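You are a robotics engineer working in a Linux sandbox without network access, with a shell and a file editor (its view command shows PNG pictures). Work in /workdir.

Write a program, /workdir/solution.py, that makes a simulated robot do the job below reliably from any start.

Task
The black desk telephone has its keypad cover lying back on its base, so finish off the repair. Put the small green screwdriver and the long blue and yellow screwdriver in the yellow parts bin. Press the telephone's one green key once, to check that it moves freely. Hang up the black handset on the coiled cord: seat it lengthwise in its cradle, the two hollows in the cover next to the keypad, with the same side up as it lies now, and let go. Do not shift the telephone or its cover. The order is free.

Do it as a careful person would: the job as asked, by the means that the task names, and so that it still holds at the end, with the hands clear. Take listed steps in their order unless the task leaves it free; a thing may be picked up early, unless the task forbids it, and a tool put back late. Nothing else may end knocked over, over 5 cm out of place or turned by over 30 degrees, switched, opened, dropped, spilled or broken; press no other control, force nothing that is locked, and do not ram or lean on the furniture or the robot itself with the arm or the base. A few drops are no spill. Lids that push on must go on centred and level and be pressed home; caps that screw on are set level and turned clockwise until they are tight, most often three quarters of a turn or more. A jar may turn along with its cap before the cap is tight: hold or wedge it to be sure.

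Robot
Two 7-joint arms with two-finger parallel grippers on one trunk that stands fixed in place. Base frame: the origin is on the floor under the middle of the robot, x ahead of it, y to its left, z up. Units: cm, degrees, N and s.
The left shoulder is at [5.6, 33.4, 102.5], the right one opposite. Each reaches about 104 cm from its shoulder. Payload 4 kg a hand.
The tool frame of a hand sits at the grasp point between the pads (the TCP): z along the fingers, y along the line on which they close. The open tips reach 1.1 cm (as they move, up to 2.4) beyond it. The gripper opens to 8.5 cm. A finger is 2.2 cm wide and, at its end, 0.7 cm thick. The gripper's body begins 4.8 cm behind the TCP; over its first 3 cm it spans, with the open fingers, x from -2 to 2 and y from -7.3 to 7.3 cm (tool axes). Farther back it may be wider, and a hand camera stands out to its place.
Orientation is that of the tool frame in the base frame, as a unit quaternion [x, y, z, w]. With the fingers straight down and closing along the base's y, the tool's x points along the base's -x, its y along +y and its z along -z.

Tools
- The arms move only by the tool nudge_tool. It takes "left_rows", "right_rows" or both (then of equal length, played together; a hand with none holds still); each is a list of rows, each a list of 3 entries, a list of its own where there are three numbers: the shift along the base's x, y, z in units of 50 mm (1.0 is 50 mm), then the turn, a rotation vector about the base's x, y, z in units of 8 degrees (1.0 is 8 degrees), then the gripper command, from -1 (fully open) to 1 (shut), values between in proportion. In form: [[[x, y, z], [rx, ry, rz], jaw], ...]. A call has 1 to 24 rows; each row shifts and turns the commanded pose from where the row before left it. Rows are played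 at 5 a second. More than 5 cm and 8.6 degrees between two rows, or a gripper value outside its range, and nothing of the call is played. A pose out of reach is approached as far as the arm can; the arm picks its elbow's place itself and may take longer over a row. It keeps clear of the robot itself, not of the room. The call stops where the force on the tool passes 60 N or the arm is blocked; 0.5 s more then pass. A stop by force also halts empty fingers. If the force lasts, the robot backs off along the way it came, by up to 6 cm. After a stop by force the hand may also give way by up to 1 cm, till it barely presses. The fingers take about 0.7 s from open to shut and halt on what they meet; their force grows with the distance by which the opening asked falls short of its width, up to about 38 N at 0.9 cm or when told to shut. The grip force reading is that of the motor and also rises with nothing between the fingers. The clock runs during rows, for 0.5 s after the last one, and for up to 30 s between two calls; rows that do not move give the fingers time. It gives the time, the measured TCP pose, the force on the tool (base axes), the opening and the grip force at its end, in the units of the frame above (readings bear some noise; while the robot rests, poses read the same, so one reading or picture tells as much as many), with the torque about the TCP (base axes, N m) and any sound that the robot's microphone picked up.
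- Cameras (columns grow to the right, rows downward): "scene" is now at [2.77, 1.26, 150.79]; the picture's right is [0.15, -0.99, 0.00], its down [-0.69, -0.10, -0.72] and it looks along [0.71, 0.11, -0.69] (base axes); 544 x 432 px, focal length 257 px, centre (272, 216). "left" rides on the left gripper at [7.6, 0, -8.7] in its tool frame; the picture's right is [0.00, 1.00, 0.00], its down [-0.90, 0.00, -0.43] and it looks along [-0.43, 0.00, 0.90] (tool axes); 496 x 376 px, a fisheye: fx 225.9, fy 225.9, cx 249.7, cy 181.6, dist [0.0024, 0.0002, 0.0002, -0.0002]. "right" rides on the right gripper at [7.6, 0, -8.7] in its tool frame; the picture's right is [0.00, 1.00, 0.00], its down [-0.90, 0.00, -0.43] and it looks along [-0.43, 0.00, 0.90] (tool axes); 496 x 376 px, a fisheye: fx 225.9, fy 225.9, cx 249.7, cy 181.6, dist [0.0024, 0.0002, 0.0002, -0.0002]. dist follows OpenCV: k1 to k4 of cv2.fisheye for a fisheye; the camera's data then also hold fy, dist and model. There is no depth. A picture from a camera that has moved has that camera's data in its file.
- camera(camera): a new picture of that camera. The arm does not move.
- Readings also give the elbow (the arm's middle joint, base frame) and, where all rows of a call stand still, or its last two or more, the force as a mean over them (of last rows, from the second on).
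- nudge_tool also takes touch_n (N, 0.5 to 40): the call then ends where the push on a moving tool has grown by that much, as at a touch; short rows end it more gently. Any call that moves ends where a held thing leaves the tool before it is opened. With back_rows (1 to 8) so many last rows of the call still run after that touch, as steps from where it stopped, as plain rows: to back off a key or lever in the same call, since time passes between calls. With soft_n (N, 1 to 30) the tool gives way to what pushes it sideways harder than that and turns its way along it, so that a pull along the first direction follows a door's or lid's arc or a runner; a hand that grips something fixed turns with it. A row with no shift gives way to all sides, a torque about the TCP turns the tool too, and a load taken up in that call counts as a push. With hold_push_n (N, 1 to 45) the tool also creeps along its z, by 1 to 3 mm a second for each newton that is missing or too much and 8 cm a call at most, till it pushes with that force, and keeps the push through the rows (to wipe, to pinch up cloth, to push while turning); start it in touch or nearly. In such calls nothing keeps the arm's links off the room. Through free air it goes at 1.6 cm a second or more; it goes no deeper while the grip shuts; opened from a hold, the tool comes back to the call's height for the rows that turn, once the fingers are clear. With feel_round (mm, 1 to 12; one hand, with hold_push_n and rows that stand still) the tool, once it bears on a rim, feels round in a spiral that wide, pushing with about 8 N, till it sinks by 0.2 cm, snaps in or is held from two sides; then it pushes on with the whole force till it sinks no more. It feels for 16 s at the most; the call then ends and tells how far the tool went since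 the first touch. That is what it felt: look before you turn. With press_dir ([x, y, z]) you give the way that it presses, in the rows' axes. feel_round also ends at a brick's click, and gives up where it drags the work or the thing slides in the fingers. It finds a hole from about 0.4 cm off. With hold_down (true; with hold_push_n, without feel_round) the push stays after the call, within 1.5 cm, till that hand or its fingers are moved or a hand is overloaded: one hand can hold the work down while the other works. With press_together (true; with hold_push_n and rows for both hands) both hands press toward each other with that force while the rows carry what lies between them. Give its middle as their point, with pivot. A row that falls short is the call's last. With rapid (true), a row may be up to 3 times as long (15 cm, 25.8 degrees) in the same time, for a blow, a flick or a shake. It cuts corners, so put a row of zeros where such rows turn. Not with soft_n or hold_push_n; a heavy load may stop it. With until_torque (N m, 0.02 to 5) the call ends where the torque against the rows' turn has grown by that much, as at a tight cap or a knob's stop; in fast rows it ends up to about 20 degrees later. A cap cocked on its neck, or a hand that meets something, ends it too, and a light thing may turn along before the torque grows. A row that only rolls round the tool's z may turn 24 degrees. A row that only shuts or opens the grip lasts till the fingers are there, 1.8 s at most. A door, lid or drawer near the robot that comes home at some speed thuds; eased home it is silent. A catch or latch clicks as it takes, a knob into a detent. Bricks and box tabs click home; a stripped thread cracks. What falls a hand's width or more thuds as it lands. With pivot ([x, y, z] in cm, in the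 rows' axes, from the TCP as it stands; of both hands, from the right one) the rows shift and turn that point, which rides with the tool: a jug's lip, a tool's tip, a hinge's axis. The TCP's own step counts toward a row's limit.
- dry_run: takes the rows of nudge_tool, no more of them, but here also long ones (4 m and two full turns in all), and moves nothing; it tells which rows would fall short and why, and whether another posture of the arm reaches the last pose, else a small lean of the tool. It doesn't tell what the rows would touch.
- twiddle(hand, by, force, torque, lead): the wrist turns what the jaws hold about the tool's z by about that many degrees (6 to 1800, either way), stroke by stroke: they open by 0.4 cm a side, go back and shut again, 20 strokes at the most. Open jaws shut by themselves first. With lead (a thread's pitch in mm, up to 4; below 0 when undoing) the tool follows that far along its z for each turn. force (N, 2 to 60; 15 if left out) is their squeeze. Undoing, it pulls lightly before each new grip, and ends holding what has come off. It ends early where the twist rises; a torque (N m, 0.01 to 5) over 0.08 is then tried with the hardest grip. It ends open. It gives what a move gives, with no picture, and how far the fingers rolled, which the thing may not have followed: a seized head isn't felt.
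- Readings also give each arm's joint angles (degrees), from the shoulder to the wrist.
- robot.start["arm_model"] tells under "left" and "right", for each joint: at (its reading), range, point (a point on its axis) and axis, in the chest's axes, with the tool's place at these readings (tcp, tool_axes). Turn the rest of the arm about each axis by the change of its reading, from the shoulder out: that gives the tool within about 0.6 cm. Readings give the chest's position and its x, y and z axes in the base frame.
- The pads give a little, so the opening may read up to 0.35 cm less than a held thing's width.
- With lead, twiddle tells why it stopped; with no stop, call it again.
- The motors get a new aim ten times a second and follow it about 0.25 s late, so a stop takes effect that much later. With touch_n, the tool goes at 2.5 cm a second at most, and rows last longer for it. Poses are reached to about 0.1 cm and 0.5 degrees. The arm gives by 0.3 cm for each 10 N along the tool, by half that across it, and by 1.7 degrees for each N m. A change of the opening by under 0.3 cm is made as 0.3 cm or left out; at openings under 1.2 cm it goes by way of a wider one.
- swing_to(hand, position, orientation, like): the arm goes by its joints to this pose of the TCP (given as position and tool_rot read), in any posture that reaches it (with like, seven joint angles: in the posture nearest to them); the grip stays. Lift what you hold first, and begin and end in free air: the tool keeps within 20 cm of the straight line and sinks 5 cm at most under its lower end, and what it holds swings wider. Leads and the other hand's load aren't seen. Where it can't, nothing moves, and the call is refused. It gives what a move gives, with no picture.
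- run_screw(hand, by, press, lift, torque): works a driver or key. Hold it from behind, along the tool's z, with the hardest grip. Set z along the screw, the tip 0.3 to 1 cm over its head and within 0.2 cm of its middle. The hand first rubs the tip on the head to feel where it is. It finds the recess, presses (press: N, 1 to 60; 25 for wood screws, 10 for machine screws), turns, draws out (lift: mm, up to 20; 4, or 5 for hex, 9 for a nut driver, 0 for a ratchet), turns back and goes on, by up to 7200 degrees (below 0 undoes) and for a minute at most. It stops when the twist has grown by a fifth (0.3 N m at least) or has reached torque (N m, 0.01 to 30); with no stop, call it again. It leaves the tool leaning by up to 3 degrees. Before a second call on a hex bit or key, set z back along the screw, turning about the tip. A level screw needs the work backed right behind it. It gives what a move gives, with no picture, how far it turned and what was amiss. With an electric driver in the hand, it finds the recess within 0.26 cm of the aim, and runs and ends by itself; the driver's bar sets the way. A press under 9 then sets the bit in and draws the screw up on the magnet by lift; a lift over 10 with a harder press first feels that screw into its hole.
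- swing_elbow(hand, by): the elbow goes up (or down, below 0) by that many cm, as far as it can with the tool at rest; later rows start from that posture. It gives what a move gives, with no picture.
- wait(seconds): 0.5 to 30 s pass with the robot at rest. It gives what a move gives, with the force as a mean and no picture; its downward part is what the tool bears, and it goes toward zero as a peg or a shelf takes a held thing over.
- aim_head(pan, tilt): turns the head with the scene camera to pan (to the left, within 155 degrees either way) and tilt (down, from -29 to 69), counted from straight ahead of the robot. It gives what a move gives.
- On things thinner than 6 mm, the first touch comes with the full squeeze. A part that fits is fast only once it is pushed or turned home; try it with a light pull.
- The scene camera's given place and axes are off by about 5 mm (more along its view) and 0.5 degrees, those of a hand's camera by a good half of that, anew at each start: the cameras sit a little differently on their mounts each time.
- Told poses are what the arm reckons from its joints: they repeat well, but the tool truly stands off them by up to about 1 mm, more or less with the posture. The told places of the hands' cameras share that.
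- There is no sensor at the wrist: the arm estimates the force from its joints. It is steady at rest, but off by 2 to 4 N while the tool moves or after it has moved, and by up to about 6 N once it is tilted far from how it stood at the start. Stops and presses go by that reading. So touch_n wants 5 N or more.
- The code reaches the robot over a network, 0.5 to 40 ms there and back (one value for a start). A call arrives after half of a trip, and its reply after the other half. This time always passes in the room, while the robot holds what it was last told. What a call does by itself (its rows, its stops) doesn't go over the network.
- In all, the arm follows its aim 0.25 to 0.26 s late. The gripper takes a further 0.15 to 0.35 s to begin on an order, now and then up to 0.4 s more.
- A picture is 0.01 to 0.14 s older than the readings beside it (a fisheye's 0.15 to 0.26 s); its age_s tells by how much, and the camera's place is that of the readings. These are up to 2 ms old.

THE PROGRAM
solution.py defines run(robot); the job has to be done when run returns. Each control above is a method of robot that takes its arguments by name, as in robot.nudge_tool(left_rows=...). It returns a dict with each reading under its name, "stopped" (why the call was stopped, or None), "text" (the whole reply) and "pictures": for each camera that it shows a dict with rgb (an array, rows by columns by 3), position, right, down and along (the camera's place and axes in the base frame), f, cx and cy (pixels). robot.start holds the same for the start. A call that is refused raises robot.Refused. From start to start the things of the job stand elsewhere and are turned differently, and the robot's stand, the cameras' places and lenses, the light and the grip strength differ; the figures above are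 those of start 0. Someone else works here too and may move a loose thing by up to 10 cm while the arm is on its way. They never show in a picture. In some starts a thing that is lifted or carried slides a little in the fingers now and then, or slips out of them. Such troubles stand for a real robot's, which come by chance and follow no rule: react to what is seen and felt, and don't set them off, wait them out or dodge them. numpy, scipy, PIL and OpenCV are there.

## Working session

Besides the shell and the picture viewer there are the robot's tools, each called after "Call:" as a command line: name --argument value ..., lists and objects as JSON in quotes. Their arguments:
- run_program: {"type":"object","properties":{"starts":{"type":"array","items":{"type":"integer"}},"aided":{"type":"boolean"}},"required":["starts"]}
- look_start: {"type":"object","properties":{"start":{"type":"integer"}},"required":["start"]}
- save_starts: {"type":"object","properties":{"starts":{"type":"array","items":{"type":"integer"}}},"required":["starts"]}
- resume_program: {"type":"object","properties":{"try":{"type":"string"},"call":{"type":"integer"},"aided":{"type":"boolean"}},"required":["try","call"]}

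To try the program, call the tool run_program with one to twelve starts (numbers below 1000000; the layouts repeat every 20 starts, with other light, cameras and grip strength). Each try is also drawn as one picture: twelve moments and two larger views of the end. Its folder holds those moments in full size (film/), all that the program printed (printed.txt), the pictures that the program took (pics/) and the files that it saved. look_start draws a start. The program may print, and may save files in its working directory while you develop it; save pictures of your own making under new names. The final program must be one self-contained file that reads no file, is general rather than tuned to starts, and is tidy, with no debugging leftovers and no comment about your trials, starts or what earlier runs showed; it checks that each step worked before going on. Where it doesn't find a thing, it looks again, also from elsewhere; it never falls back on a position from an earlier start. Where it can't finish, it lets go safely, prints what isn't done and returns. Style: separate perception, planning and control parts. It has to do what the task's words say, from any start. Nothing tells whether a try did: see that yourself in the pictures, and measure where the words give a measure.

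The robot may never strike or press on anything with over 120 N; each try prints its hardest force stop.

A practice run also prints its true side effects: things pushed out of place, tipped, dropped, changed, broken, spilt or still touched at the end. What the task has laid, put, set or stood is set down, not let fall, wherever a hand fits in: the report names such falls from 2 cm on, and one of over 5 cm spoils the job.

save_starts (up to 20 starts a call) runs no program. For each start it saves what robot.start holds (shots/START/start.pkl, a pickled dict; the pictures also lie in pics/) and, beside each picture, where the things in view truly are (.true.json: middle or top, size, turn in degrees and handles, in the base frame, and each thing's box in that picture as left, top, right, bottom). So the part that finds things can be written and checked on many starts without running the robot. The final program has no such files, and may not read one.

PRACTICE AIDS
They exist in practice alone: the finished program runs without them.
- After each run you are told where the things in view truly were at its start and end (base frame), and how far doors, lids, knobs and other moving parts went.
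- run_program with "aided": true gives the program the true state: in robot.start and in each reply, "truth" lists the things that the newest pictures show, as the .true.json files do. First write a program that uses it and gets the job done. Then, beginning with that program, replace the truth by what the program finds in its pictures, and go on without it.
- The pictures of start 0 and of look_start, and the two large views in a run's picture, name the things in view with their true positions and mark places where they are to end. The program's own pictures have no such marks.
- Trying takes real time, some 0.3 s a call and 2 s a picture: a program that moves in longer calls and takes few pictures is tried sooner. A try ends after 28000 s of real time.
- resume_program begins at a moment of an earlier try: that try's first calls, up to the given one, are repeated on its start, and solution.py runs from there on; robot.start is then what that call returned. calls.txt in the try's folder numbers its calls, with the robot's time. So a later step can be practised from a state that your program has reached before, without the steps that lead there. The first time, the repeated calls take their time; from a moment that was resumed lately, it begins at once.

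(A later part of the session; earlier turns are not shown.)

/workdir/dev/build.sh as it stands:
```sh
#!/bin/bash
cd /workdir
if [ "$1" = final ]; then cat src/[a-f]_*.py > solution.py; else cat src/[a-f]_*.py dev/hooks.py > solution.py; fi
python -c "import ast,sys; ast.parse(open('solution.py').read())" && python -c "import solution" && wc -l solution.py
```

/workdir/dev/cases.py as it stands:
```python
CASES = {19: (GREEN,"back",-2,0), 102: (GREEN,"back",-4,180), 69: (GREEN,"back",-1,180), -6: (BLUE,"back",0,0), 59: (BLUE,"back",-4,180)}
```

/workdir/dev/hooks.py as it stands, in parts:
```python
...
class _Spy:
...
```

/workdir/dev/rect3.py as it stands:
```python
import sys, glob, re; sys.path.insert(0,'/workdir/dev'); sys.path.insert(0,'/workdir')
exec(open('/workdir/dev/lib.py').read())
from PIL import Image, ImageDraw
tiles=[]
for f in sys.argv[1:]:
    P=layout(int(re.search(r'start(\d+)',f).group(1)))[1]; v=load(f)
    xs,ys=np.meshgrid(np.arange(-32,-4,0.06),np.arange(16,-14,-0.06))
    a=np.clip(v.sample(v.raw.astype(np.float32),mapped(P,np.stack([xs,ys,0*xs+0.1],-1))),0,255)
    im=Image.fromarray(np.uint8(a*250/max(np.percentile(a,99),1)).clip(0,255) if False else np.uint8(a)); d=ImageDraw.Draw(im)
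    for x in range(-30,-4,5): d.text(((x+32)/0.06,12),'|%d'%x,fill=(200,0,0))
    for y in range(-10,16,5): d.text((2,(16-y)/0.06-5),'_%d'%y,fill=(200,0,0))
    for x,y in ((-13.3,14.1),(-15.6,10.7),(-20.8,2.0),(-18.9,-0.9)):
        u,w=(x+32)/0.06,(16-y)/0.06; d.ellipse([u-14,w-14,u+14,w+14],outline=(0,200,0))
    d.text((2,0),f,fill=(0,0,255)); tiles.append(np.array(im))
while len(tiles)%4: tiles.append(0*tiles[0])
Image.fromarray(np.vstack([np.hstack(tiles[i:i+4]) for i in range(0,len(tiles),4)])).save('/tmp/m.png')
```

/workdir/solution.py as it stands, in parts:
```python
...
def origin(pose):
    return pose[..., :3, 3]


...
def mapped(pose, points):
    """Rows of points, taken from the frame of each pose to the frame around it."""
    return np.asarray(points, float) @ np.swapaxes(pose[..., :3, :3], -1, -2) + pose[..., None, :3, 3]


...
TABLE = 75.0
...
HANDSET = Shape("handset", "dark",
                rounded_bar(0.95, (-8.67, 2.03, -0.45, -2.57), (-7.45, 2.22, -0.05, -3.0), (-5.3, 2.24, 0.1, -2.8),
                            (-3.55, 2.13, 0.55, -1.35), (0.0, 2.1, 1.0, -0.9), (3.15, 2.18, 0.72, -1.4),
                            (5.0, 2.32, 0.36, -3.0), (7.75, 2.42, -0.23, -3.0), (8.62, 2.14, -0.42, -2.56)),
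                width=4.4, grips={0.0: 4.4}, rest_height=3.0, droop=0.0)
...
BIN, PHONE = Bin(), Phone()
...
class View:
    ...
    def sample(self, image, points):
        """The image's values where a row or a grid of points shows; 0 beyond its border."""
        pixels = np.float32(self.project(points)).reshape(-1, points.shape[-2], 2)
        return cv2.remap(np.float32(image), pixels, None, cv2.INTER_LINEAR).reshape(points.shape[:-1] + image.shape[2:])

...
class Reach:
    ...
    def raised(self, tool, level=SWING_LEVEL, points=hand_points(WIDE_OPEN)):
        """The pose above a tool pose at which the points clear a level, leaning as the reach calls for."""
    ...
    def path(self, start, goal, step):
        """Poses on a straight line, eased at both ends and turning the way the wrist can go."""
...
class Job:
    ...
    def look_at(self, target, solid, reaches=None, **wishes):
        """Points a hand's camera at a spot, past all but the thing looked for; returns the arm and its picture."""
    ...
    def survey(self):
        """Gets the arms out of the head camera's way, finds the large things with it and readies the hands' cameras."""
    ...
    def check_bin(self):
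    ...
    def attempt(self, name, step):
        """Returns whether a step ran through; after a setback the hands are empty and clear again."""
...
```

View /tmp/m.png

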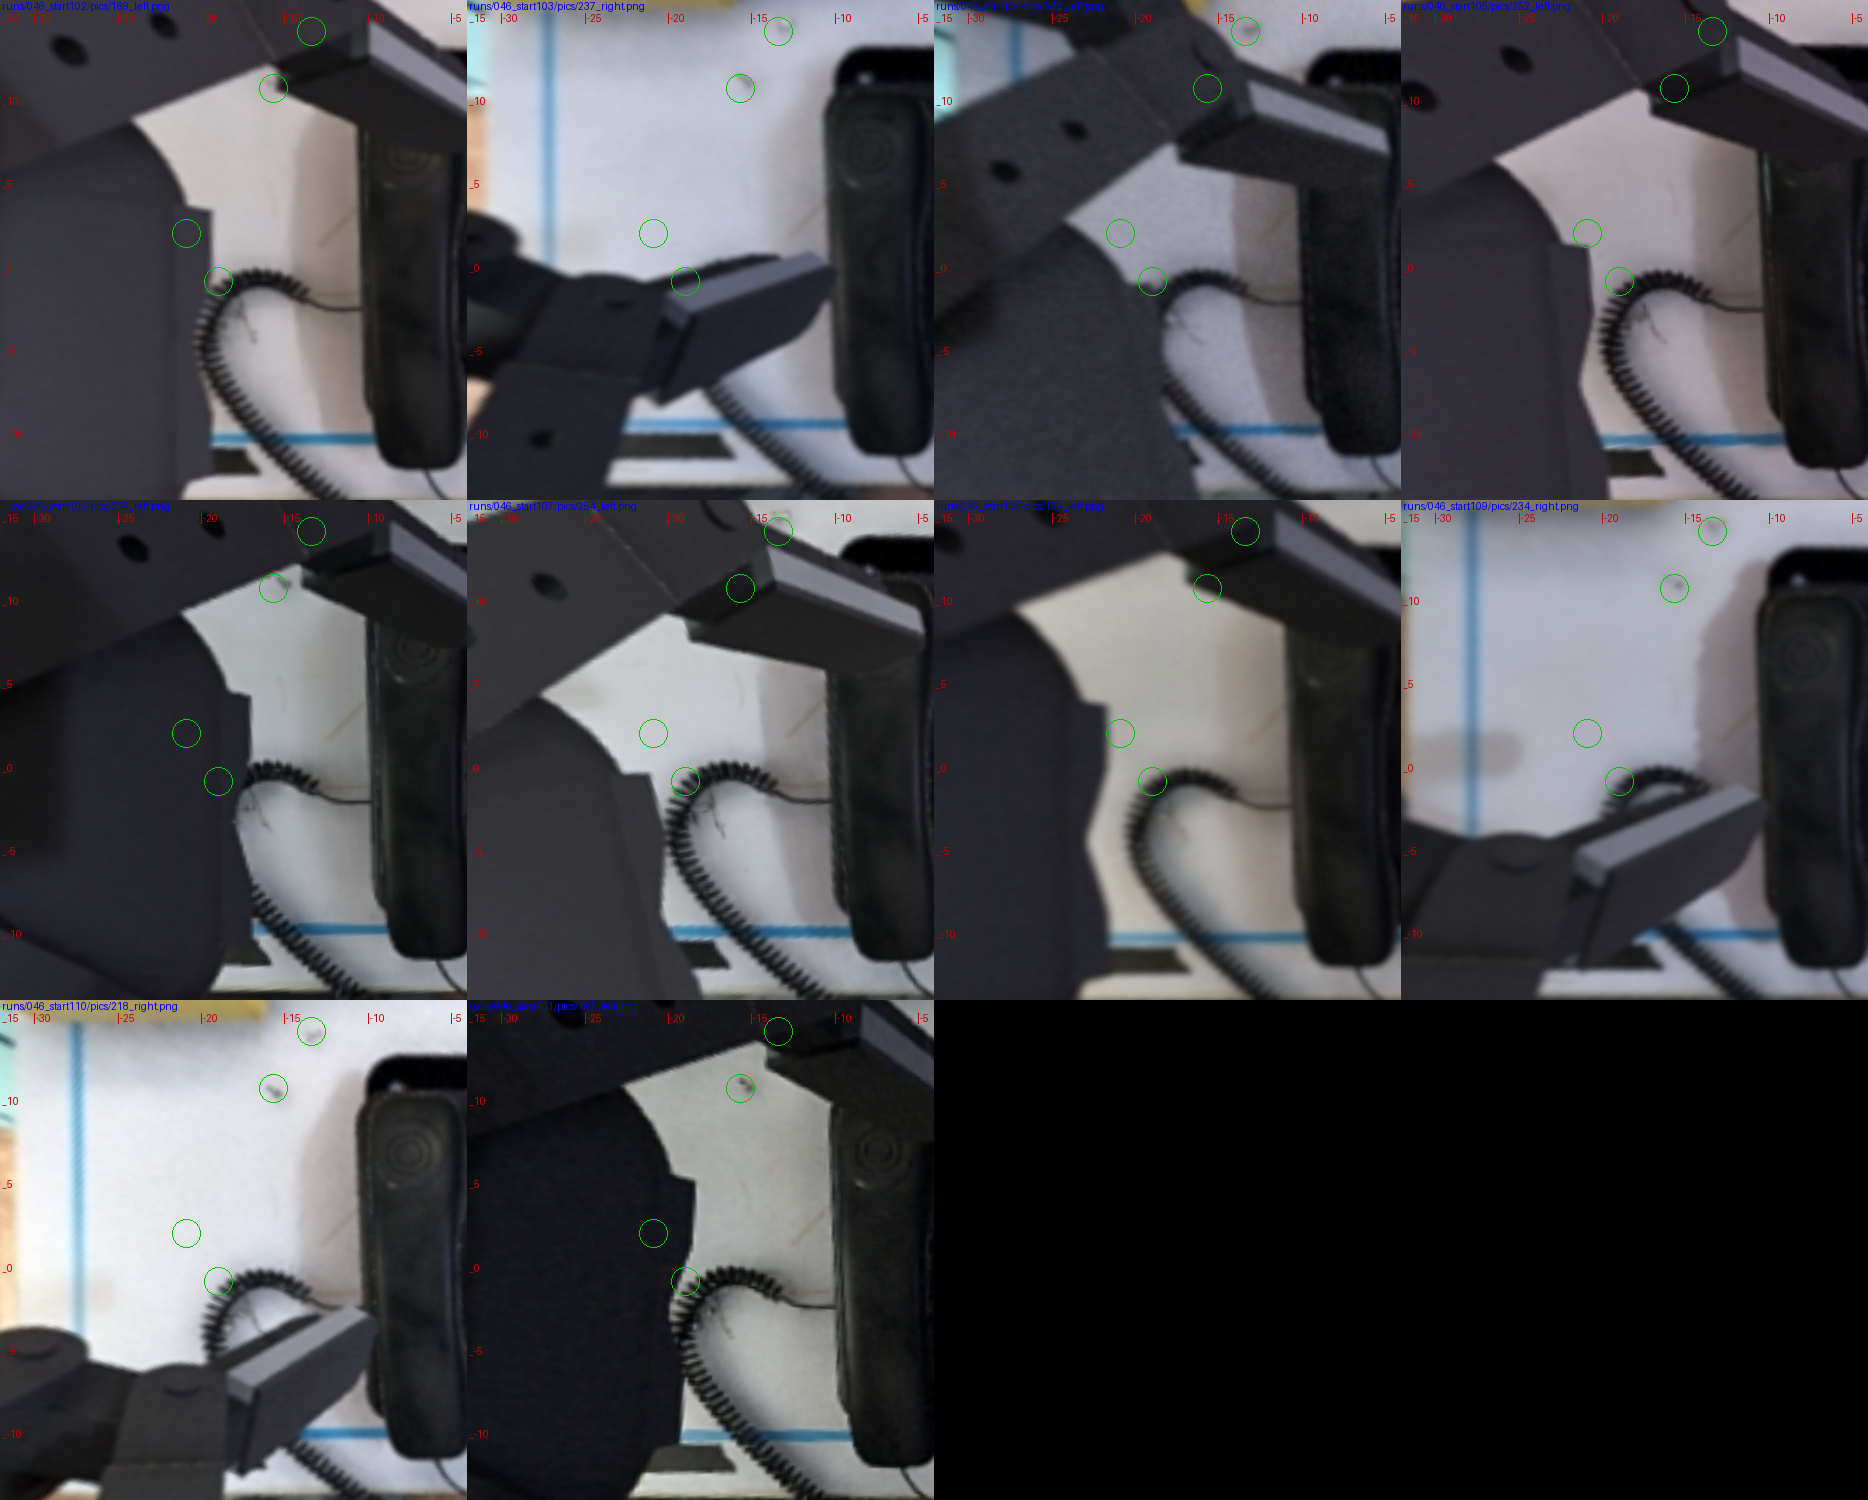

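```bash
cd /workdir && sed -e 's/np.arange(-32,-4,0.06),np.arange(16,-14,-0.06)/np.arange(-25,-12,0.03),np.arange(5,-8,-0.03)/; s/range(-30,-4,5)/range(-24,-12,2)/; s/range(-10,16,5)/range(-6,5,2)/; s/x+32/x+25/g; s/16-y/5-y/g; s/0\.06/0.03/g' dev/rect3.py > dev/rect4.py
sed -i 's/d.ellipse(\[u-14,w-14,u+14,w+14\],outline=(0,200,0))/d.ellipse([u-14,w-14,u+14,w+14],outline=(0,200,0)); y==2.0 and d.ellipse([u-167,w-167,u+167,w+167],outline=(255,120,0))/' dev/rect4.py
python dev/rect4.py $(for r in 102 104 105 107 108 111; do ls runs/046_start$r/pics/*.png | tail -1; done) $(for r in 102 104 105 107 108 111; do ls runs/046_start$r/pics/*.png | tail -4 | head -1; done)
```

```text
(no output)
```

View /tmp/m.png

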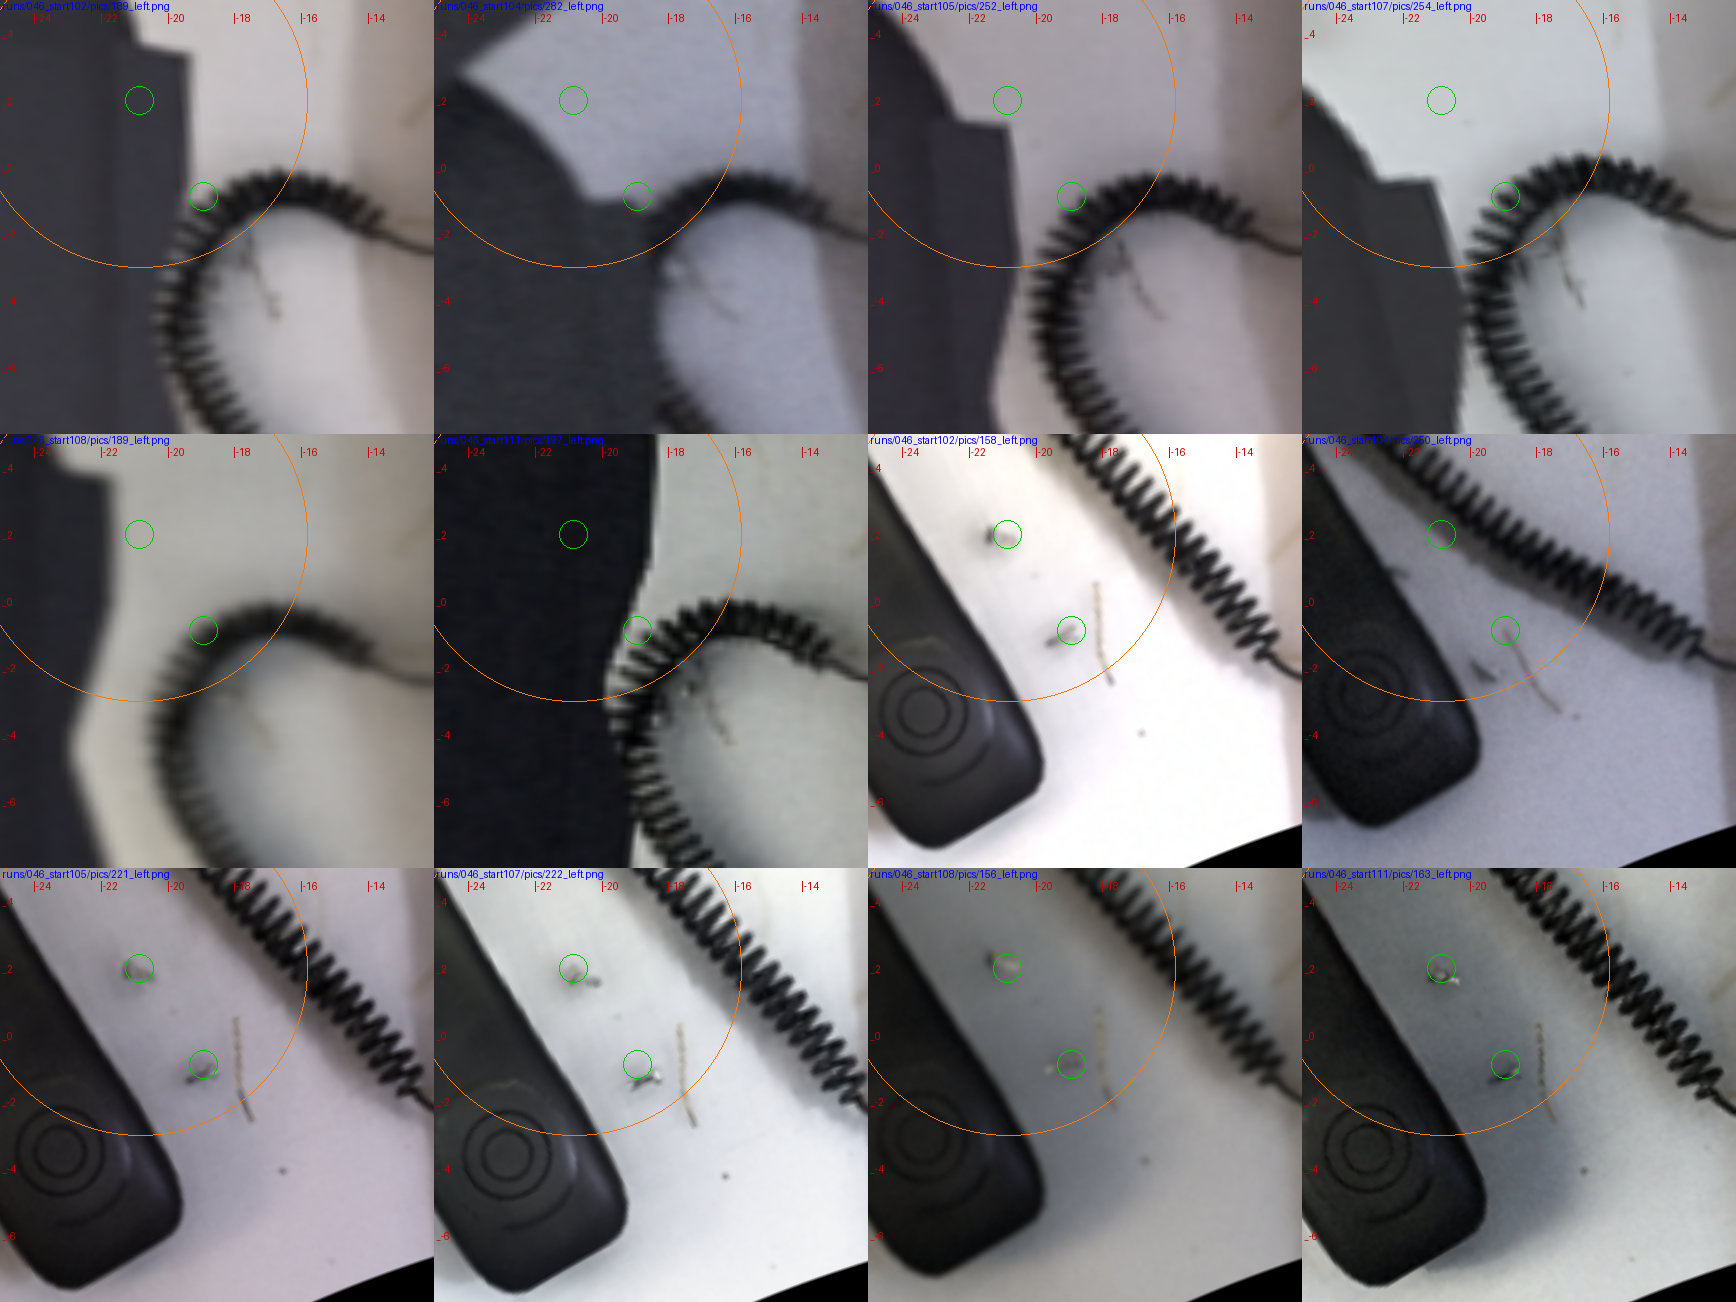

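```bash
cd /workdir && cp solution.py /tmp/solution_046.py && rm -rf /tmp/src_046 && cp -r src /tmp/src_046 && cat > dev/cordexp.py <<'E'


# ---- development only: how the handset's way bears on what its cord sweeps ----
from PIL import Image as _Image
def _shot(job, name):
    P = job.scene.poses[PHONE]
    _, v = job.look_at(mapped(P, [(-19, -1, 0)])[0], HANDSET, [job.arms["left"].reach], distance=25.0)
    xs, ys = np.meshgrid(np.arange(-26, -10, 0.04), np.arange(7, -9, -0.04))
    _Image.fromarray(np.uint8(np.clip(v.sample(v.rgb, mapped(P, np.stack([xs, ys, 0 * xs + 0.1], -1))) / 1.3, 0, 1) * 255)).save(name)
def run(robot):
    robot = _Spy(robot)
    job = Job(robot); job.survey(); job.check_bin()
    level, lag = CASES[int(round(robot.start["head pan, tilt"][0] * 10))]
    print("level", level, "lag", lag)
    _shot(job, "before.png")
    global plan_carry
    old, first = plan_carry, [True]
    def new(reach, start, goal, points, obstacles):
        if not first.pop() if first else True: return old(reach, start, goal, points, obstacles)
        ends = [reach.raised(p, TABLE + level, points) for p in (start, goal)]
        poses = reach.path(*ends, 2.5)
        share = norm(origin(poses) - origin(poses[0]), axis=1); share /= share[-1]
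        poses[:, :3, 3] = origin(poses[0]) + np.outer(share ** lag, origin(poses[-1]) - origin(poses[0]))
        return poses
    plan_carry = new
    job.attempt("hang up", job.hang_up)
    _shot(job, "after.png")
E
echo 'CASES = {-20: (11, 1), 69: (14, 1), 59: (17, 1), 19: (11, 2.5), 102: (14, 2.5)}' > dev/cases.py; dev/build.sh && cat dev/cordexp.py dev/cases.py >> solution.py && python -c "import solution"; tail -22 dev/hooks.py
cat > dev/ba.py <<'E'
import sys, numpy as np
from PIL import Image, ImageDraw
cols=[]
for run in sys.argv[1:]:
    col=[]
    for n in ('before','after'):
        im=Image.open(f'{run}/{n}.png').convert('RGB'); d=ImageDraw.Draw(im)
        for x in range(-24,-10,2): d.text(((x+26)/0.04,12),'|%d'%x,fill=(200,0,0))
        for y in range(-8,6,2): d.text((2,(7-y)/0.04-9),'_%d'%y,fill=(200,0,0))
        for x,y in ((-20.8,1.9),(-19.0,-1.1)):
            u,w=(x+26)/0.04,(7-y)/0.04; d.ellipse([u-25,w-25,u+25,w+25],outline=(0,200,0))
        d.text((2,0),run[5:]+' '+n+' '+open(run+'/printed.txt').readline().strip(),fill=(0,0,255)); col.append(np.array(im))
    cols.append(np.vstack(col))
Image.fromarray(np.hstack(cols)).save('/tmp/m.png')
E
```

```text
2061 solution.py
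                s += " at %s F %s w %.2f" % (np.round(r[side + "_position"], 2).tolist(), np.round(r[side + "_wrist_force"], 1).tolist(), r[side + "_grip_width"])
                s += " j3 %.0f" % r[side + "_joint angles"][2]
            if r.get("stopped"): s += " STOPPED " + str(r["stopped"])[11:75]
            heard = [l for l in r.get("text", "").splitlines() if "heard" in l]
            if heard: s += " " + " ".join(heard)
            if side and r[side + "_grip_width"] < 5 and r.get("truth"):
                tool = rigid(r[side + "_position"], Rotation.from_quat(r[side + "_tool_rot"]))
                for t in r["truth"]:
                    if t["name"] in ("blue screwdriver", "green screwdriver", "telephone handset") and norm(np.subtract(t["centre"], origin(tool))) < 12:
                        s += " | %s %s span %.1f" % (t["name"][:5], np.round(mapped(inv(tool), [t["centre"]])[0], 1).tolist(), np.ptp(t["foot_top_z"]))
            if name != "wait" or heard: _p(s)
            return r
        return g

_run = run
def run(robot):
    t = _time.process_time()
    try:
        _run(_Spy(robot))
    except Exception:
        print(_tb.format_exc())
    print("cpu %.0f s" % (_time.process_time() - t))
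```

Call:
run_program --starts '[2,6,8,11,12]' --aided true

```text
start 2: the program ran to its end; ended at 162 s after 75 calls; force stops 0; side effects: none; picture: runs/047_start2/film.png
truly, at the start (base frame, cm): green screwdriver middle [69.9, 17.6, 75.6], turned 135.0 degrees; parts bin middle [56.9, 25.8, 81.2], turned -45.0 degrees; blue screwdriver middle [66.0, -14.7, 75.9], turned -141.0 degrees; telephone handset middle [37.2, 10.5, 77.0], turned 166.0 degrees; handset cradle top [49.8, -6.3, 77.7], turned -45.0 degrees; star key middle [49.2, -13.5, 78.2], slid to -0.0 (shut 0.0, open 0.2); zero key middle [50.8, -15.1, 78.2], slid to -0.0 (shut 0.0, open 0.2); coiled cord middle [42.7, 14.0, 75.5]; hash key middle [52.4, -16.7, 78.2], slid to -0.0 (shut 0.0, open 0.2); telephone cover middle [54.4, -9.3, 78.0], turned -45.0 degrees; hook switch middle [54.7, -1.4, 78.6], slid to -0.0 (shut 0.0, open 0.6); telephone base middle [56.1, -7.8, 76.7], turned -46.0 degrees; smartphone middle [66.7, -25.1, 79.5], turned -40.0 degrees; strip of black tape middle [30.6, -2.0, 75.0], turned -45.0 degrees
truly, at the end (base frame, cm): green screwdriver middle [69.9, 17.6, 75.6], turned 135.0 degrees; parts bin middle [56.9, 25.8, 81.2], turned -45.0 degrees; blue screwdriver middle [66.0, -14.7, 75.9], turned -141.0 degrees; speaker key middle [54.2, -18.4, 78.2], slid to -0.0 (shut 0.0, open 0.2); telephone handset middle [49.7, -6.6, 79.7], turned -45.0 degrees; handset cradle top [49.8, -6.3, 77.7], turned -45.0 degrees; strip of black tape middle [30.6, -2.0, 75.0], turned -45.0 degrees; coiled cord middle [40.1, -8.3, 75.8]; one key middle [53.1, -9.7, 78.7], slid to -0.0 (shut 0.0, open 0.2); mute key middle [54.7, -8.4, 78.8],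 slid to -0.0 (shut 0.0, open 0.2); four key middle [51.8, -11.0, 78.5], slid to -0.0 (shut 0.0, open 0.2); volume key middle [55.9, -7.2, 79.0], slid to -0.0 (shut 0.0, open 0.2); seven key middle [50.5, -12.3, 78.3], slid to -0.0 (shut 0.0, open 0.2); star key middle [49.2, -13.5, 78.2], slid to -0.0 (shut 0.0, open 0.2); hold key middle [55.9, -9.7, 78.8], slid to -0.0 (shut 0.0, open 0.2); telephone cover middle [54.4, -9.3, 78.0], turned -45.0 degrees
truly, parts that move: star key slides from 0 (shut) to 2 (open) mm: -0 at the start, -0 to -0 on the way, -0 at the end; zero key slides from 0 (shut) to 2 (open) mm: -0 at the start, -0 to -0 on the way, -0 at the end; hash key slides from 0 (shut) to 2 (open) mm: -0 at the start, -0 to -0 on the way, -0 at the end; hook switch slides from 0 (shut) to 6 (open) mm: -0 at the start, -0 to -0 on the way, -0 at the end; multimeter dial turns from 0 (shut) to 90 (open) degrees: -0 at the start, -0 to -0 on the way, -0 at the end; speaker key slides from 0 (shut) to 2 (open) mm: -0 at the start, -0 to -0 on the way, -0 at the end; hold key slides from 0 (shut) to 2 (open) mm: -0 at the start, -0 to -0 on the way, -0 at the end; exit key slides from 0 (shut) to 2 (open) mm: -0 at the start, -0 to -0 on the way, -0 at the end
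level 11 lag 1

start 6: the program ran to its end; ended at 159 s after 75 calls; force stops 0; side effects: none; picture: runs/047_start6/film.png
truly, at the start (base frame, cm): green screwdriver middle [70.0, 5.5, 75.6], turned -71.0 degrees; parts bin middle [60.4, 22.3, 81.2], turned -45.0 degrees; blue screwdriver middle [69.5, -18.2, 75.9], turned -141.0 degrees; telephone handset middle [40.8, 7.0, 77.0], turned 166.0 degrees; handset cradle top [53.4, -9.8, 77.7], turned -45.0 degrees; telephone cover middle [57.9, -12.8, 78.0], turned -45.0 degrees; strip of black tape middle [34.1, -5.5, 75.0], turned -45.0 degrees; coiled cord middle [46.3, 10.5, 75.5]; telephone base middle [59.6, -11.3, 76.7], turned -46.0 degrees; smartphone middle [70.2, -28.6, 79.5], turned -40.0 degrees
truly, at the end (base frame, cm): green screwdriver middle [70.0, 5.5, 75.6], turned -71.0 degrees; parts bin middle [60.4, 22.3, 81.2], turned -45.0 degrees; blue screwdriver middle [69.5, -18.2, 75.9], turned -141.0 degrees; speaker key middle [57.8, -21.9, 78.2], slid to -0.0 (shut 0.0, open 0.2); telephone handset middle [53.2, -10.1, 79.7], turned -45.0 degrees; handset cradle top [53.4, -9.8, 77.7], turned -45.0 degrees; strip of black tape middle [34.1, -5.5, 75.0], turned -45.0 degrees; coiled cord middle [43.7, -11.8, 75.8]; one key middle [56.7, -13.2, 78.7], slid to -0.0 (shut 0.0, open 0.2); mute key middle [58.2, -12.0, 78.8], slid to -0.0 (shut 0.0, open 0.2); four key middle [55.4, -14.5, 78.5], slid to -0.0 (shut 0.0, open 0.2); volume key middle [59.5, -10.7, 79.0], slid to -0.0 (shut 0.0, open 0.2); seven key middle [54.1, -15.8, 78.3], slid to -0.0 (shut 0.0, open 0.2); star key middle [52.8, -17.1, 78.2], slid to -0.0 (shut 0.0, open 0.2); hold key middle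 [59.5, -13.2, 78.8], slid to -0.0 (shut 0.0, open 0.2); telephone cover middle [57.9, -12.8, 78.0], turned -45.0 degrees
truly, parts that move: glue gun trigger slides from 0 (shut) to 11 (open) mm: -0 at the start, -0 to -0 on the way, -0 at the end; speaker key slides from 0 (shut) to 2 (open) mm: -0 at the start, -0 to -0 on the way, -0 at the end; exit key slides from 0 (shut) to 2 (open) mm: -0 at the start, -0 to -0 on the way, -0 at the end; hold key slides from 0 (shut) to 2 (open) mm: -0 at the start, -0 to -0 on the way, -0 at the end; delete key slides from 0 (shut) to 2 (open) mm: -0 at the start, -0 to -0 on the way, -0 at the end; memory one key slides from 0 (shut) to 2 (open) mm: -0 at the start, -0 to -0 on the way, -0 at the end; volume key slides from 0 (shut) to 2 (open) mm: -0 at the start, -0 to -0 on the way, -0 at the end; mute key slides from 0 (shut) to 2 (open) mm: -0 at the start, -0 to -0 on the way, -0 at the end
level 14 lag 1

start 8: the program ran to its end; ended at 163 s after 76 calls; force stops 0; side effects: none; picture: runs/047_start8/film.png
truly, at the start (base frame, cm): green screwdriver middle [69.3, 7.6, 75.6], turned 33.0 degrees; parts bin middle [56.9, 25.8, 81.2], turned -45.0 degrees; blue screwdriver middle [66.0, -14.7, 75.9], turned -141.0 degrees; speaker key middle [54.2, -18.4, 78.2], slid to -0.0 (shut 0.0, open 0.2); telephone handset middle [37.2, 10.6, 77.0], turned 166.0 degrees; handset cradle top [49.8, -6.3, 77.7], turned -45.0 degrees; star key middle [49.2, -13.5, 78.2], slid to -0.0 (shut 0.0, open 0.2); zero key middle [50.8, -15.1, 78.2], slid to -0.0 (shut 0.0, open 0.2); seven key middle [50.5, -12.2, 78.3], slid to -0.0 (shut 0.0, open 0.2); eight key middle [52.1, -13.8, 78.3], slid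 to -0.0 (shut 0.0, open 0.2); hash key middle [52.4, -16.7, 78.2], slid to -0.0 (shut 0.0, open 0.2); four key middle [51.8, -10.9, 78.5], slid to -0.0 (shut 0.0, open 0.2); nine key middle [53.7, -15.4, 78.3], slid to -0.0 (shut 0.0, open 0.2); five key middle [53.4, -12.5, 78.5], slid to -0.0 (shut 0.0, open 0.2); one key middle [53.1, -9.7, 78.7], slid to -0.0 (shut 0.0, open 0.2); six key middle [55.0, -14.1, 78.5], slid to -0.0 (shut 0.0, open 0.2)
truly, at the end (base frame, cm): green screwdriver middle [69.3, 7.6, 75.6], turned 33.0 degrees; parts bin middle [56.9, 25.8, 81.2], turned -45.0 degrees; blue screwdriver middle [66.0, -14.7, 75.9], turned -141.0 degrees; speaker key middle [54.2, -18.4, 78.2], slid to -0.0 (shut 0.0, open 0.2); telephone handset middle [49.7, -6.5, 79.7], turned -45.0 degrees; handset cradle top [49.8, -6.3, 77.7], turned -45.0 degrees; strip of black tape middle [30.6, -2.0, 75.0], turned -45.0 degrees; coiled cord middle [40.2, -8.2, 75.8]; one key middle [53.1, -9.7, 78.7], slid to -0.0 (shut 0.0, open 0.2); mute key middle [54.7, -8.4, 78.8], slid to -0.0 (shut 0.0, open 0.2); four key middle [51.8, -10.9, 78.5], slid to -0.0 (shut 0.0, open 0.2); volume key middle [55.9, -7.2, 79.0], slid to -0.0 (shut 0.0, open 0.2); seven key middle [50.5, -12.2, 78.3], slid to -0.0 (shut 0.0, open 0.2); star key middle [49.2, -13.5, 78.2], slid to -0.0 (shut 0.0, open 0.2); hold key middle [55.9, -9.6, 78.8], slid to -0.0 (shut 0.0, open 0.2); telephone cover middle [54.4, -9.2, 78.0], turned -45.0 degrees
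truly, parts that move: speaker key slides from 0 (shut) to 2 (open) mm: -0 at the start, -0 to -0 on the way, -0 at the end; star key slides from 0 (shut) to 2 (open) mm: -0 at the start, -0 to -0 on the way, -0 at the end; zero key slides from 0 (shut) to 2 (open) mm: -0 at the start, -0 to -0 on the way, -0 at the end; seven key slides from 0 (shut) to 2 (open) mm: -0 at the start, -0 to -0 on the way, -0 at the end; eight key slides from 0 (shut) to 2 (open) mm: -0 at the start, -0 to -0 on the way, -0 at the end; hash key slides from 0 (shut) to 2 (open) mm: -0 at the start, -0 to -0 on the way, -0 at the end; four key slides from 0 (shut) to 2 (open) mm: -0 at the start, -0 to -0 on the way, -0 at the end; nine key slides from 0 (shut) to 2 (open) mm: -0 at the start, -0 to -0 on the way, -0 at the end
level 17 lag 1

start 11: the program ran to its end; ended at 159 s after 76 calls; force stops 0; side effects: none; picture: runs/047_start11/film.png
truly, at the start (base frame, cm): green screwdriver middle [69.9, 6.7, 75.6], turned -155.0 degrees; parts bin middle [56.9, 18.8, 81.2], turned -45.0 degrees; blue screwdriver middle [66.0, -21.7, 75.9], turned -141.0 degrees; telephone handset middle [37.2, 3.5, 77.0], turned 166.0 degrees; handset cradle top [49.8, -13.4, 77.7], turned -45.0 degrees; coiled cord middle [42.7, 7.0, 75.5]; strip of black tape middle [30.6, -9.1, 75.0], turned -45.0 degrees; telephone cover middle [54.4, -16.3, 78.0], turned -45.0 degrees
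truly, at the end (base frame, cm): green screwdriver middle [69.9, 6.7, 75.6], turned -155.0 degrees; parts bin middle [56.9, 18.8, 81.2], turned -45.0 degrees; blue screwdriver middle [66.0, -21.7, 75.9], turned -141.0 degrees; speaker key middle [54.2, -25.4, 78.2], slid to -0.0 (shut 0.0, open 0.2); telephone handset middle [49.7, -13.6, 79.7], turned -45.0 degrees; handset cradle top [49.8, -13.4, 77.7], turned -45.0 degrees; strip of black tape middle [30.6, -9.1, 75.0], turned -45.0 degrees; coiled cord middle [40.1, -15.3, 75.8]; one key middle [53.1, -16.7, 78.7], slid to -0.0 (shut 0.0, open 0.2); mute key middle [54.7, -15.5, 78.8], slid to -0.0 (shut 0.0, open 0.2); four key middle [51.8, -18.0, 78.5], slid to -0.0 (shut 0.0, open 0.2); volume key middle [55.9, -14.3, 79.0], slid to -0.0 (shut 0.0, open 0.2); seven key middle [50.5, -19.3, 78.3], slid to -0.0 (shut 0.0, open 0.2); star key middle [49.3, -20.6, 78.2], slid to -0.0 (shut 0.0, open 0.2); hold key middle [55.9, -16.7, 78.8], slid to -0.0 (shut 0.0, open 0.2); telephone cover middle [54.4, -16.3, 78.0], turned -45.0 degrees
truly, parts that move: glue gun trigger slides from 0 (shut) to 11 (open) mm: -0 at the start, -0 to -0 on the way, -0 at the end; speaker key slides from 0 (shut) to 2 (open) mm: -0 at the start, -0 to -0 on the way, -0 at the end; hold key slides from 0 (shut) to 2 (open) mm: -0 at the start, -0 to -0 on the way, -0 at the end; memory one key slides from 0 (shut) to 2 (open) mm: -0 at the start, -0 to -0 on the way, -0 at the end; two key slides from 0 (shut) to 2 (open) mm: -0 at the start, -0 to -0 on the way, -0 at the end; mute key slides from 0 (shut) to 2 (open) mm: -0 at the start, -0 to -0 on the way, -0 at the end; exit key slides from 0 (shut) to 2 (open) mm: -0 at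 the start, -0 to -0 on the way, -0 at the end; three key slides from 0 (shut) to 2 (open) mm: -0 at the start, -0 to -0 on the way, -0 at the end
level 11 lag 2.5

start 12: the program ran to its end; ended at 161 s after 75 calls; force stops 0; side effects: none; picture: runs/047_start12/film.png
truly, at the start (base frame, cm): green screwdriver middle [71.0, 12.3, 75.6], turned 95.0 degrees; parts bin middle [60.5, 22.3, 81.2], turned -45.0 degrees; blue screwdriver middle [69.5, -18.2, 75.9], turned -141.0 degrees; telephone handset middle [40.8, 7.0, 77.0], turned 166.0 degrees; handset cradle top [53.4, -9.9, 77.7], turned -45.0 degrees; telephone cover middle [57.9, -12.8, 78.0], turned -45.0 degrees; strip of black tape middle [34.1, -5.6, 75.0], turned -45.0 degrees; telephone base middle [59.6, -11.3, 76.7], turned -46.0 degrees
truly, at the end (base frame, cm): green screwdriver middle [71.0, 12.3, 75.6], turned 95.0 degrees; parts bin middle [60.5, 22.3, 81.2], turned -45.0 degrees; blue screwdriver middle [69.5, -18.2, 75.9], turned -141.0 degrees; speaker key middle [57.7, -21.9, 78.2], slid to -0.0 (shut 0.0, open 0.2); telephone handset middle [53.3, -10.1, 79.7], turned -45.0 degrees; handset cradle top [53.4, -9.9, 77.7], turned -45.0 degrees; strip of black tape middle [34.1, -5.6, 75.0], turned -45.0 degrees; coiled cord middle [43.8, -11.8, 75.8]; one key middle [56.7, -13.2, 78.7], slid to -0.0 (shut 0.0, open 0.2); mute key middle [58.2, -12.0, 78.8], slid to -0.0 (shut 0.0, open 0.2); four key middle [55.4, -14.5, 78.5], slid to -0.0 (shut 0.0, open 0.2); volume key middle [59.5, -10.8, 79.0], slid to -0.0 (shut 0.0, open 0.2); seven key middle [54.1, -15.8, 78.3], slid to -0.0 (shut 0.0, open 0.2); star key middle [52.8, -17.1, 78.2],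 slid to -0.0 (shut 0.0, open 0.2); hold key middle [59.5, -13.2, 78.8], slid to -0.0 (shut 0.0, open 0.2); telephone cover middle [57.9, -12.8, 78.0], turned -45.0 degrees
truly, parts that move: multimeter dial turns from 0 (shut) to 90 (open) degrees: -0 at the start, -0 to -0 on the way, -0 at the end; glue gun trigger slides from 0 (shut) to 11 (open) mm: -0 at the start, -0 to -0 on the way, -0 at the end; speaker key slides from 0 (shut) to 2 (open) mm: -0 at the start, -0 to -0 on the way, -0 at the end; two key slides from 0 (shut) to 2 (open) mm: -0 at the start, -0 to -0 on the way, -0 at the end; hold key slides from 0 (shut) to 2 (open) mm: -0 at the start, -0 to -0 on the way, -0 at the end; one key slides from 0 (shut) to 2 (open) mm: -0 at the start, -0 to -0 on the way, -0 at the end; mute key slides from 0 (shut) to 2 (open) mm: -0 at the start, -0 to -0 on the way, -0 at the end; memory one key slides from 0 (shut) to 2 (open) mm: -0 at the start, -0 to -0 on the way, -0 at the end
level 14 lag 2.5
```

```bash
cd /workdir && python dev/ba.py runs/047_start2 runs/047_start6 runs/047_start8 runs/047_start11 runs/047_start12 && cat dev/cordexp.py && cat dev/cases.py && cat dev/build.sh
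```

```text
# ---- development only: how the handset's way bears on what its cord sweeps ----
from PIL import Image as _Image
def _shot(job, name):
    P = job.scene.poses[PHONE]
    _, v = job.look_at(mapped(P, [(-19, -1, 0)])[0], HANDSET, [job.arms["left"].reach], distance=25.0)
    xs, ys = np.meshgrid(np.arange(-26, -10, 0.04), np.arange(7, -9, -0.04))
    _Image.fromarray(np.uint8(np.clip(v.sample(v.rgb, mapped(P, np.stack([xs, ys, 0 * xs + 0.1], -1))) / 1.3, 0, 1) * 255)).save(name)
def run(robot):
    robot = _Spy(robot)
    job = Job(robot); job.survey(); job.check_bin()
    level, lag = CASES[int(round(robot.start["head pan, tilt"][0] * 10))]
    print("level", level, "lag", lag)
    _shot(job, "before.png")
    global plan_carry
    old, first = plan_carry, [True]
    def new(reach, start, goal, points, obstacles):
        if not first.pop() if first else True: return old(reach, start, goal, points, obstacles)
        ends = [reach.raised(p, TABLE + level, points) for p in (start, goal)]
        poses = reach.path(*ends, 2.5)
        share = norm(origin(poses) - origin(poses[0]), axis=1); share /= share[-1]
        poses[:, :3, 3] = origin(poses[0]) + np.outer(share ** lag, origin(poses[-1]) - origin(poses[0]))
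        return poses
    plan_carry = new
    job.attempt("hang up", job.hang_up)
    _shot(job, "after.png")
CASES = {-20: (11, 1), 69: (14, 1), 59: (17, 1), 19: (11, 2.5), 102: (14, 2.5)}
#!/bin/bash
cd /workdir
if [ "$1" = final ]; then cat src/[a-f]_*.py > solution.py; else cat src/[a-f]_*.py dev/hooks.py > solution.py; fi
python -c "import ast,sys; ast.parse(open('solution.py').read())" && python -c "import solution" && wc -l solution.py
```

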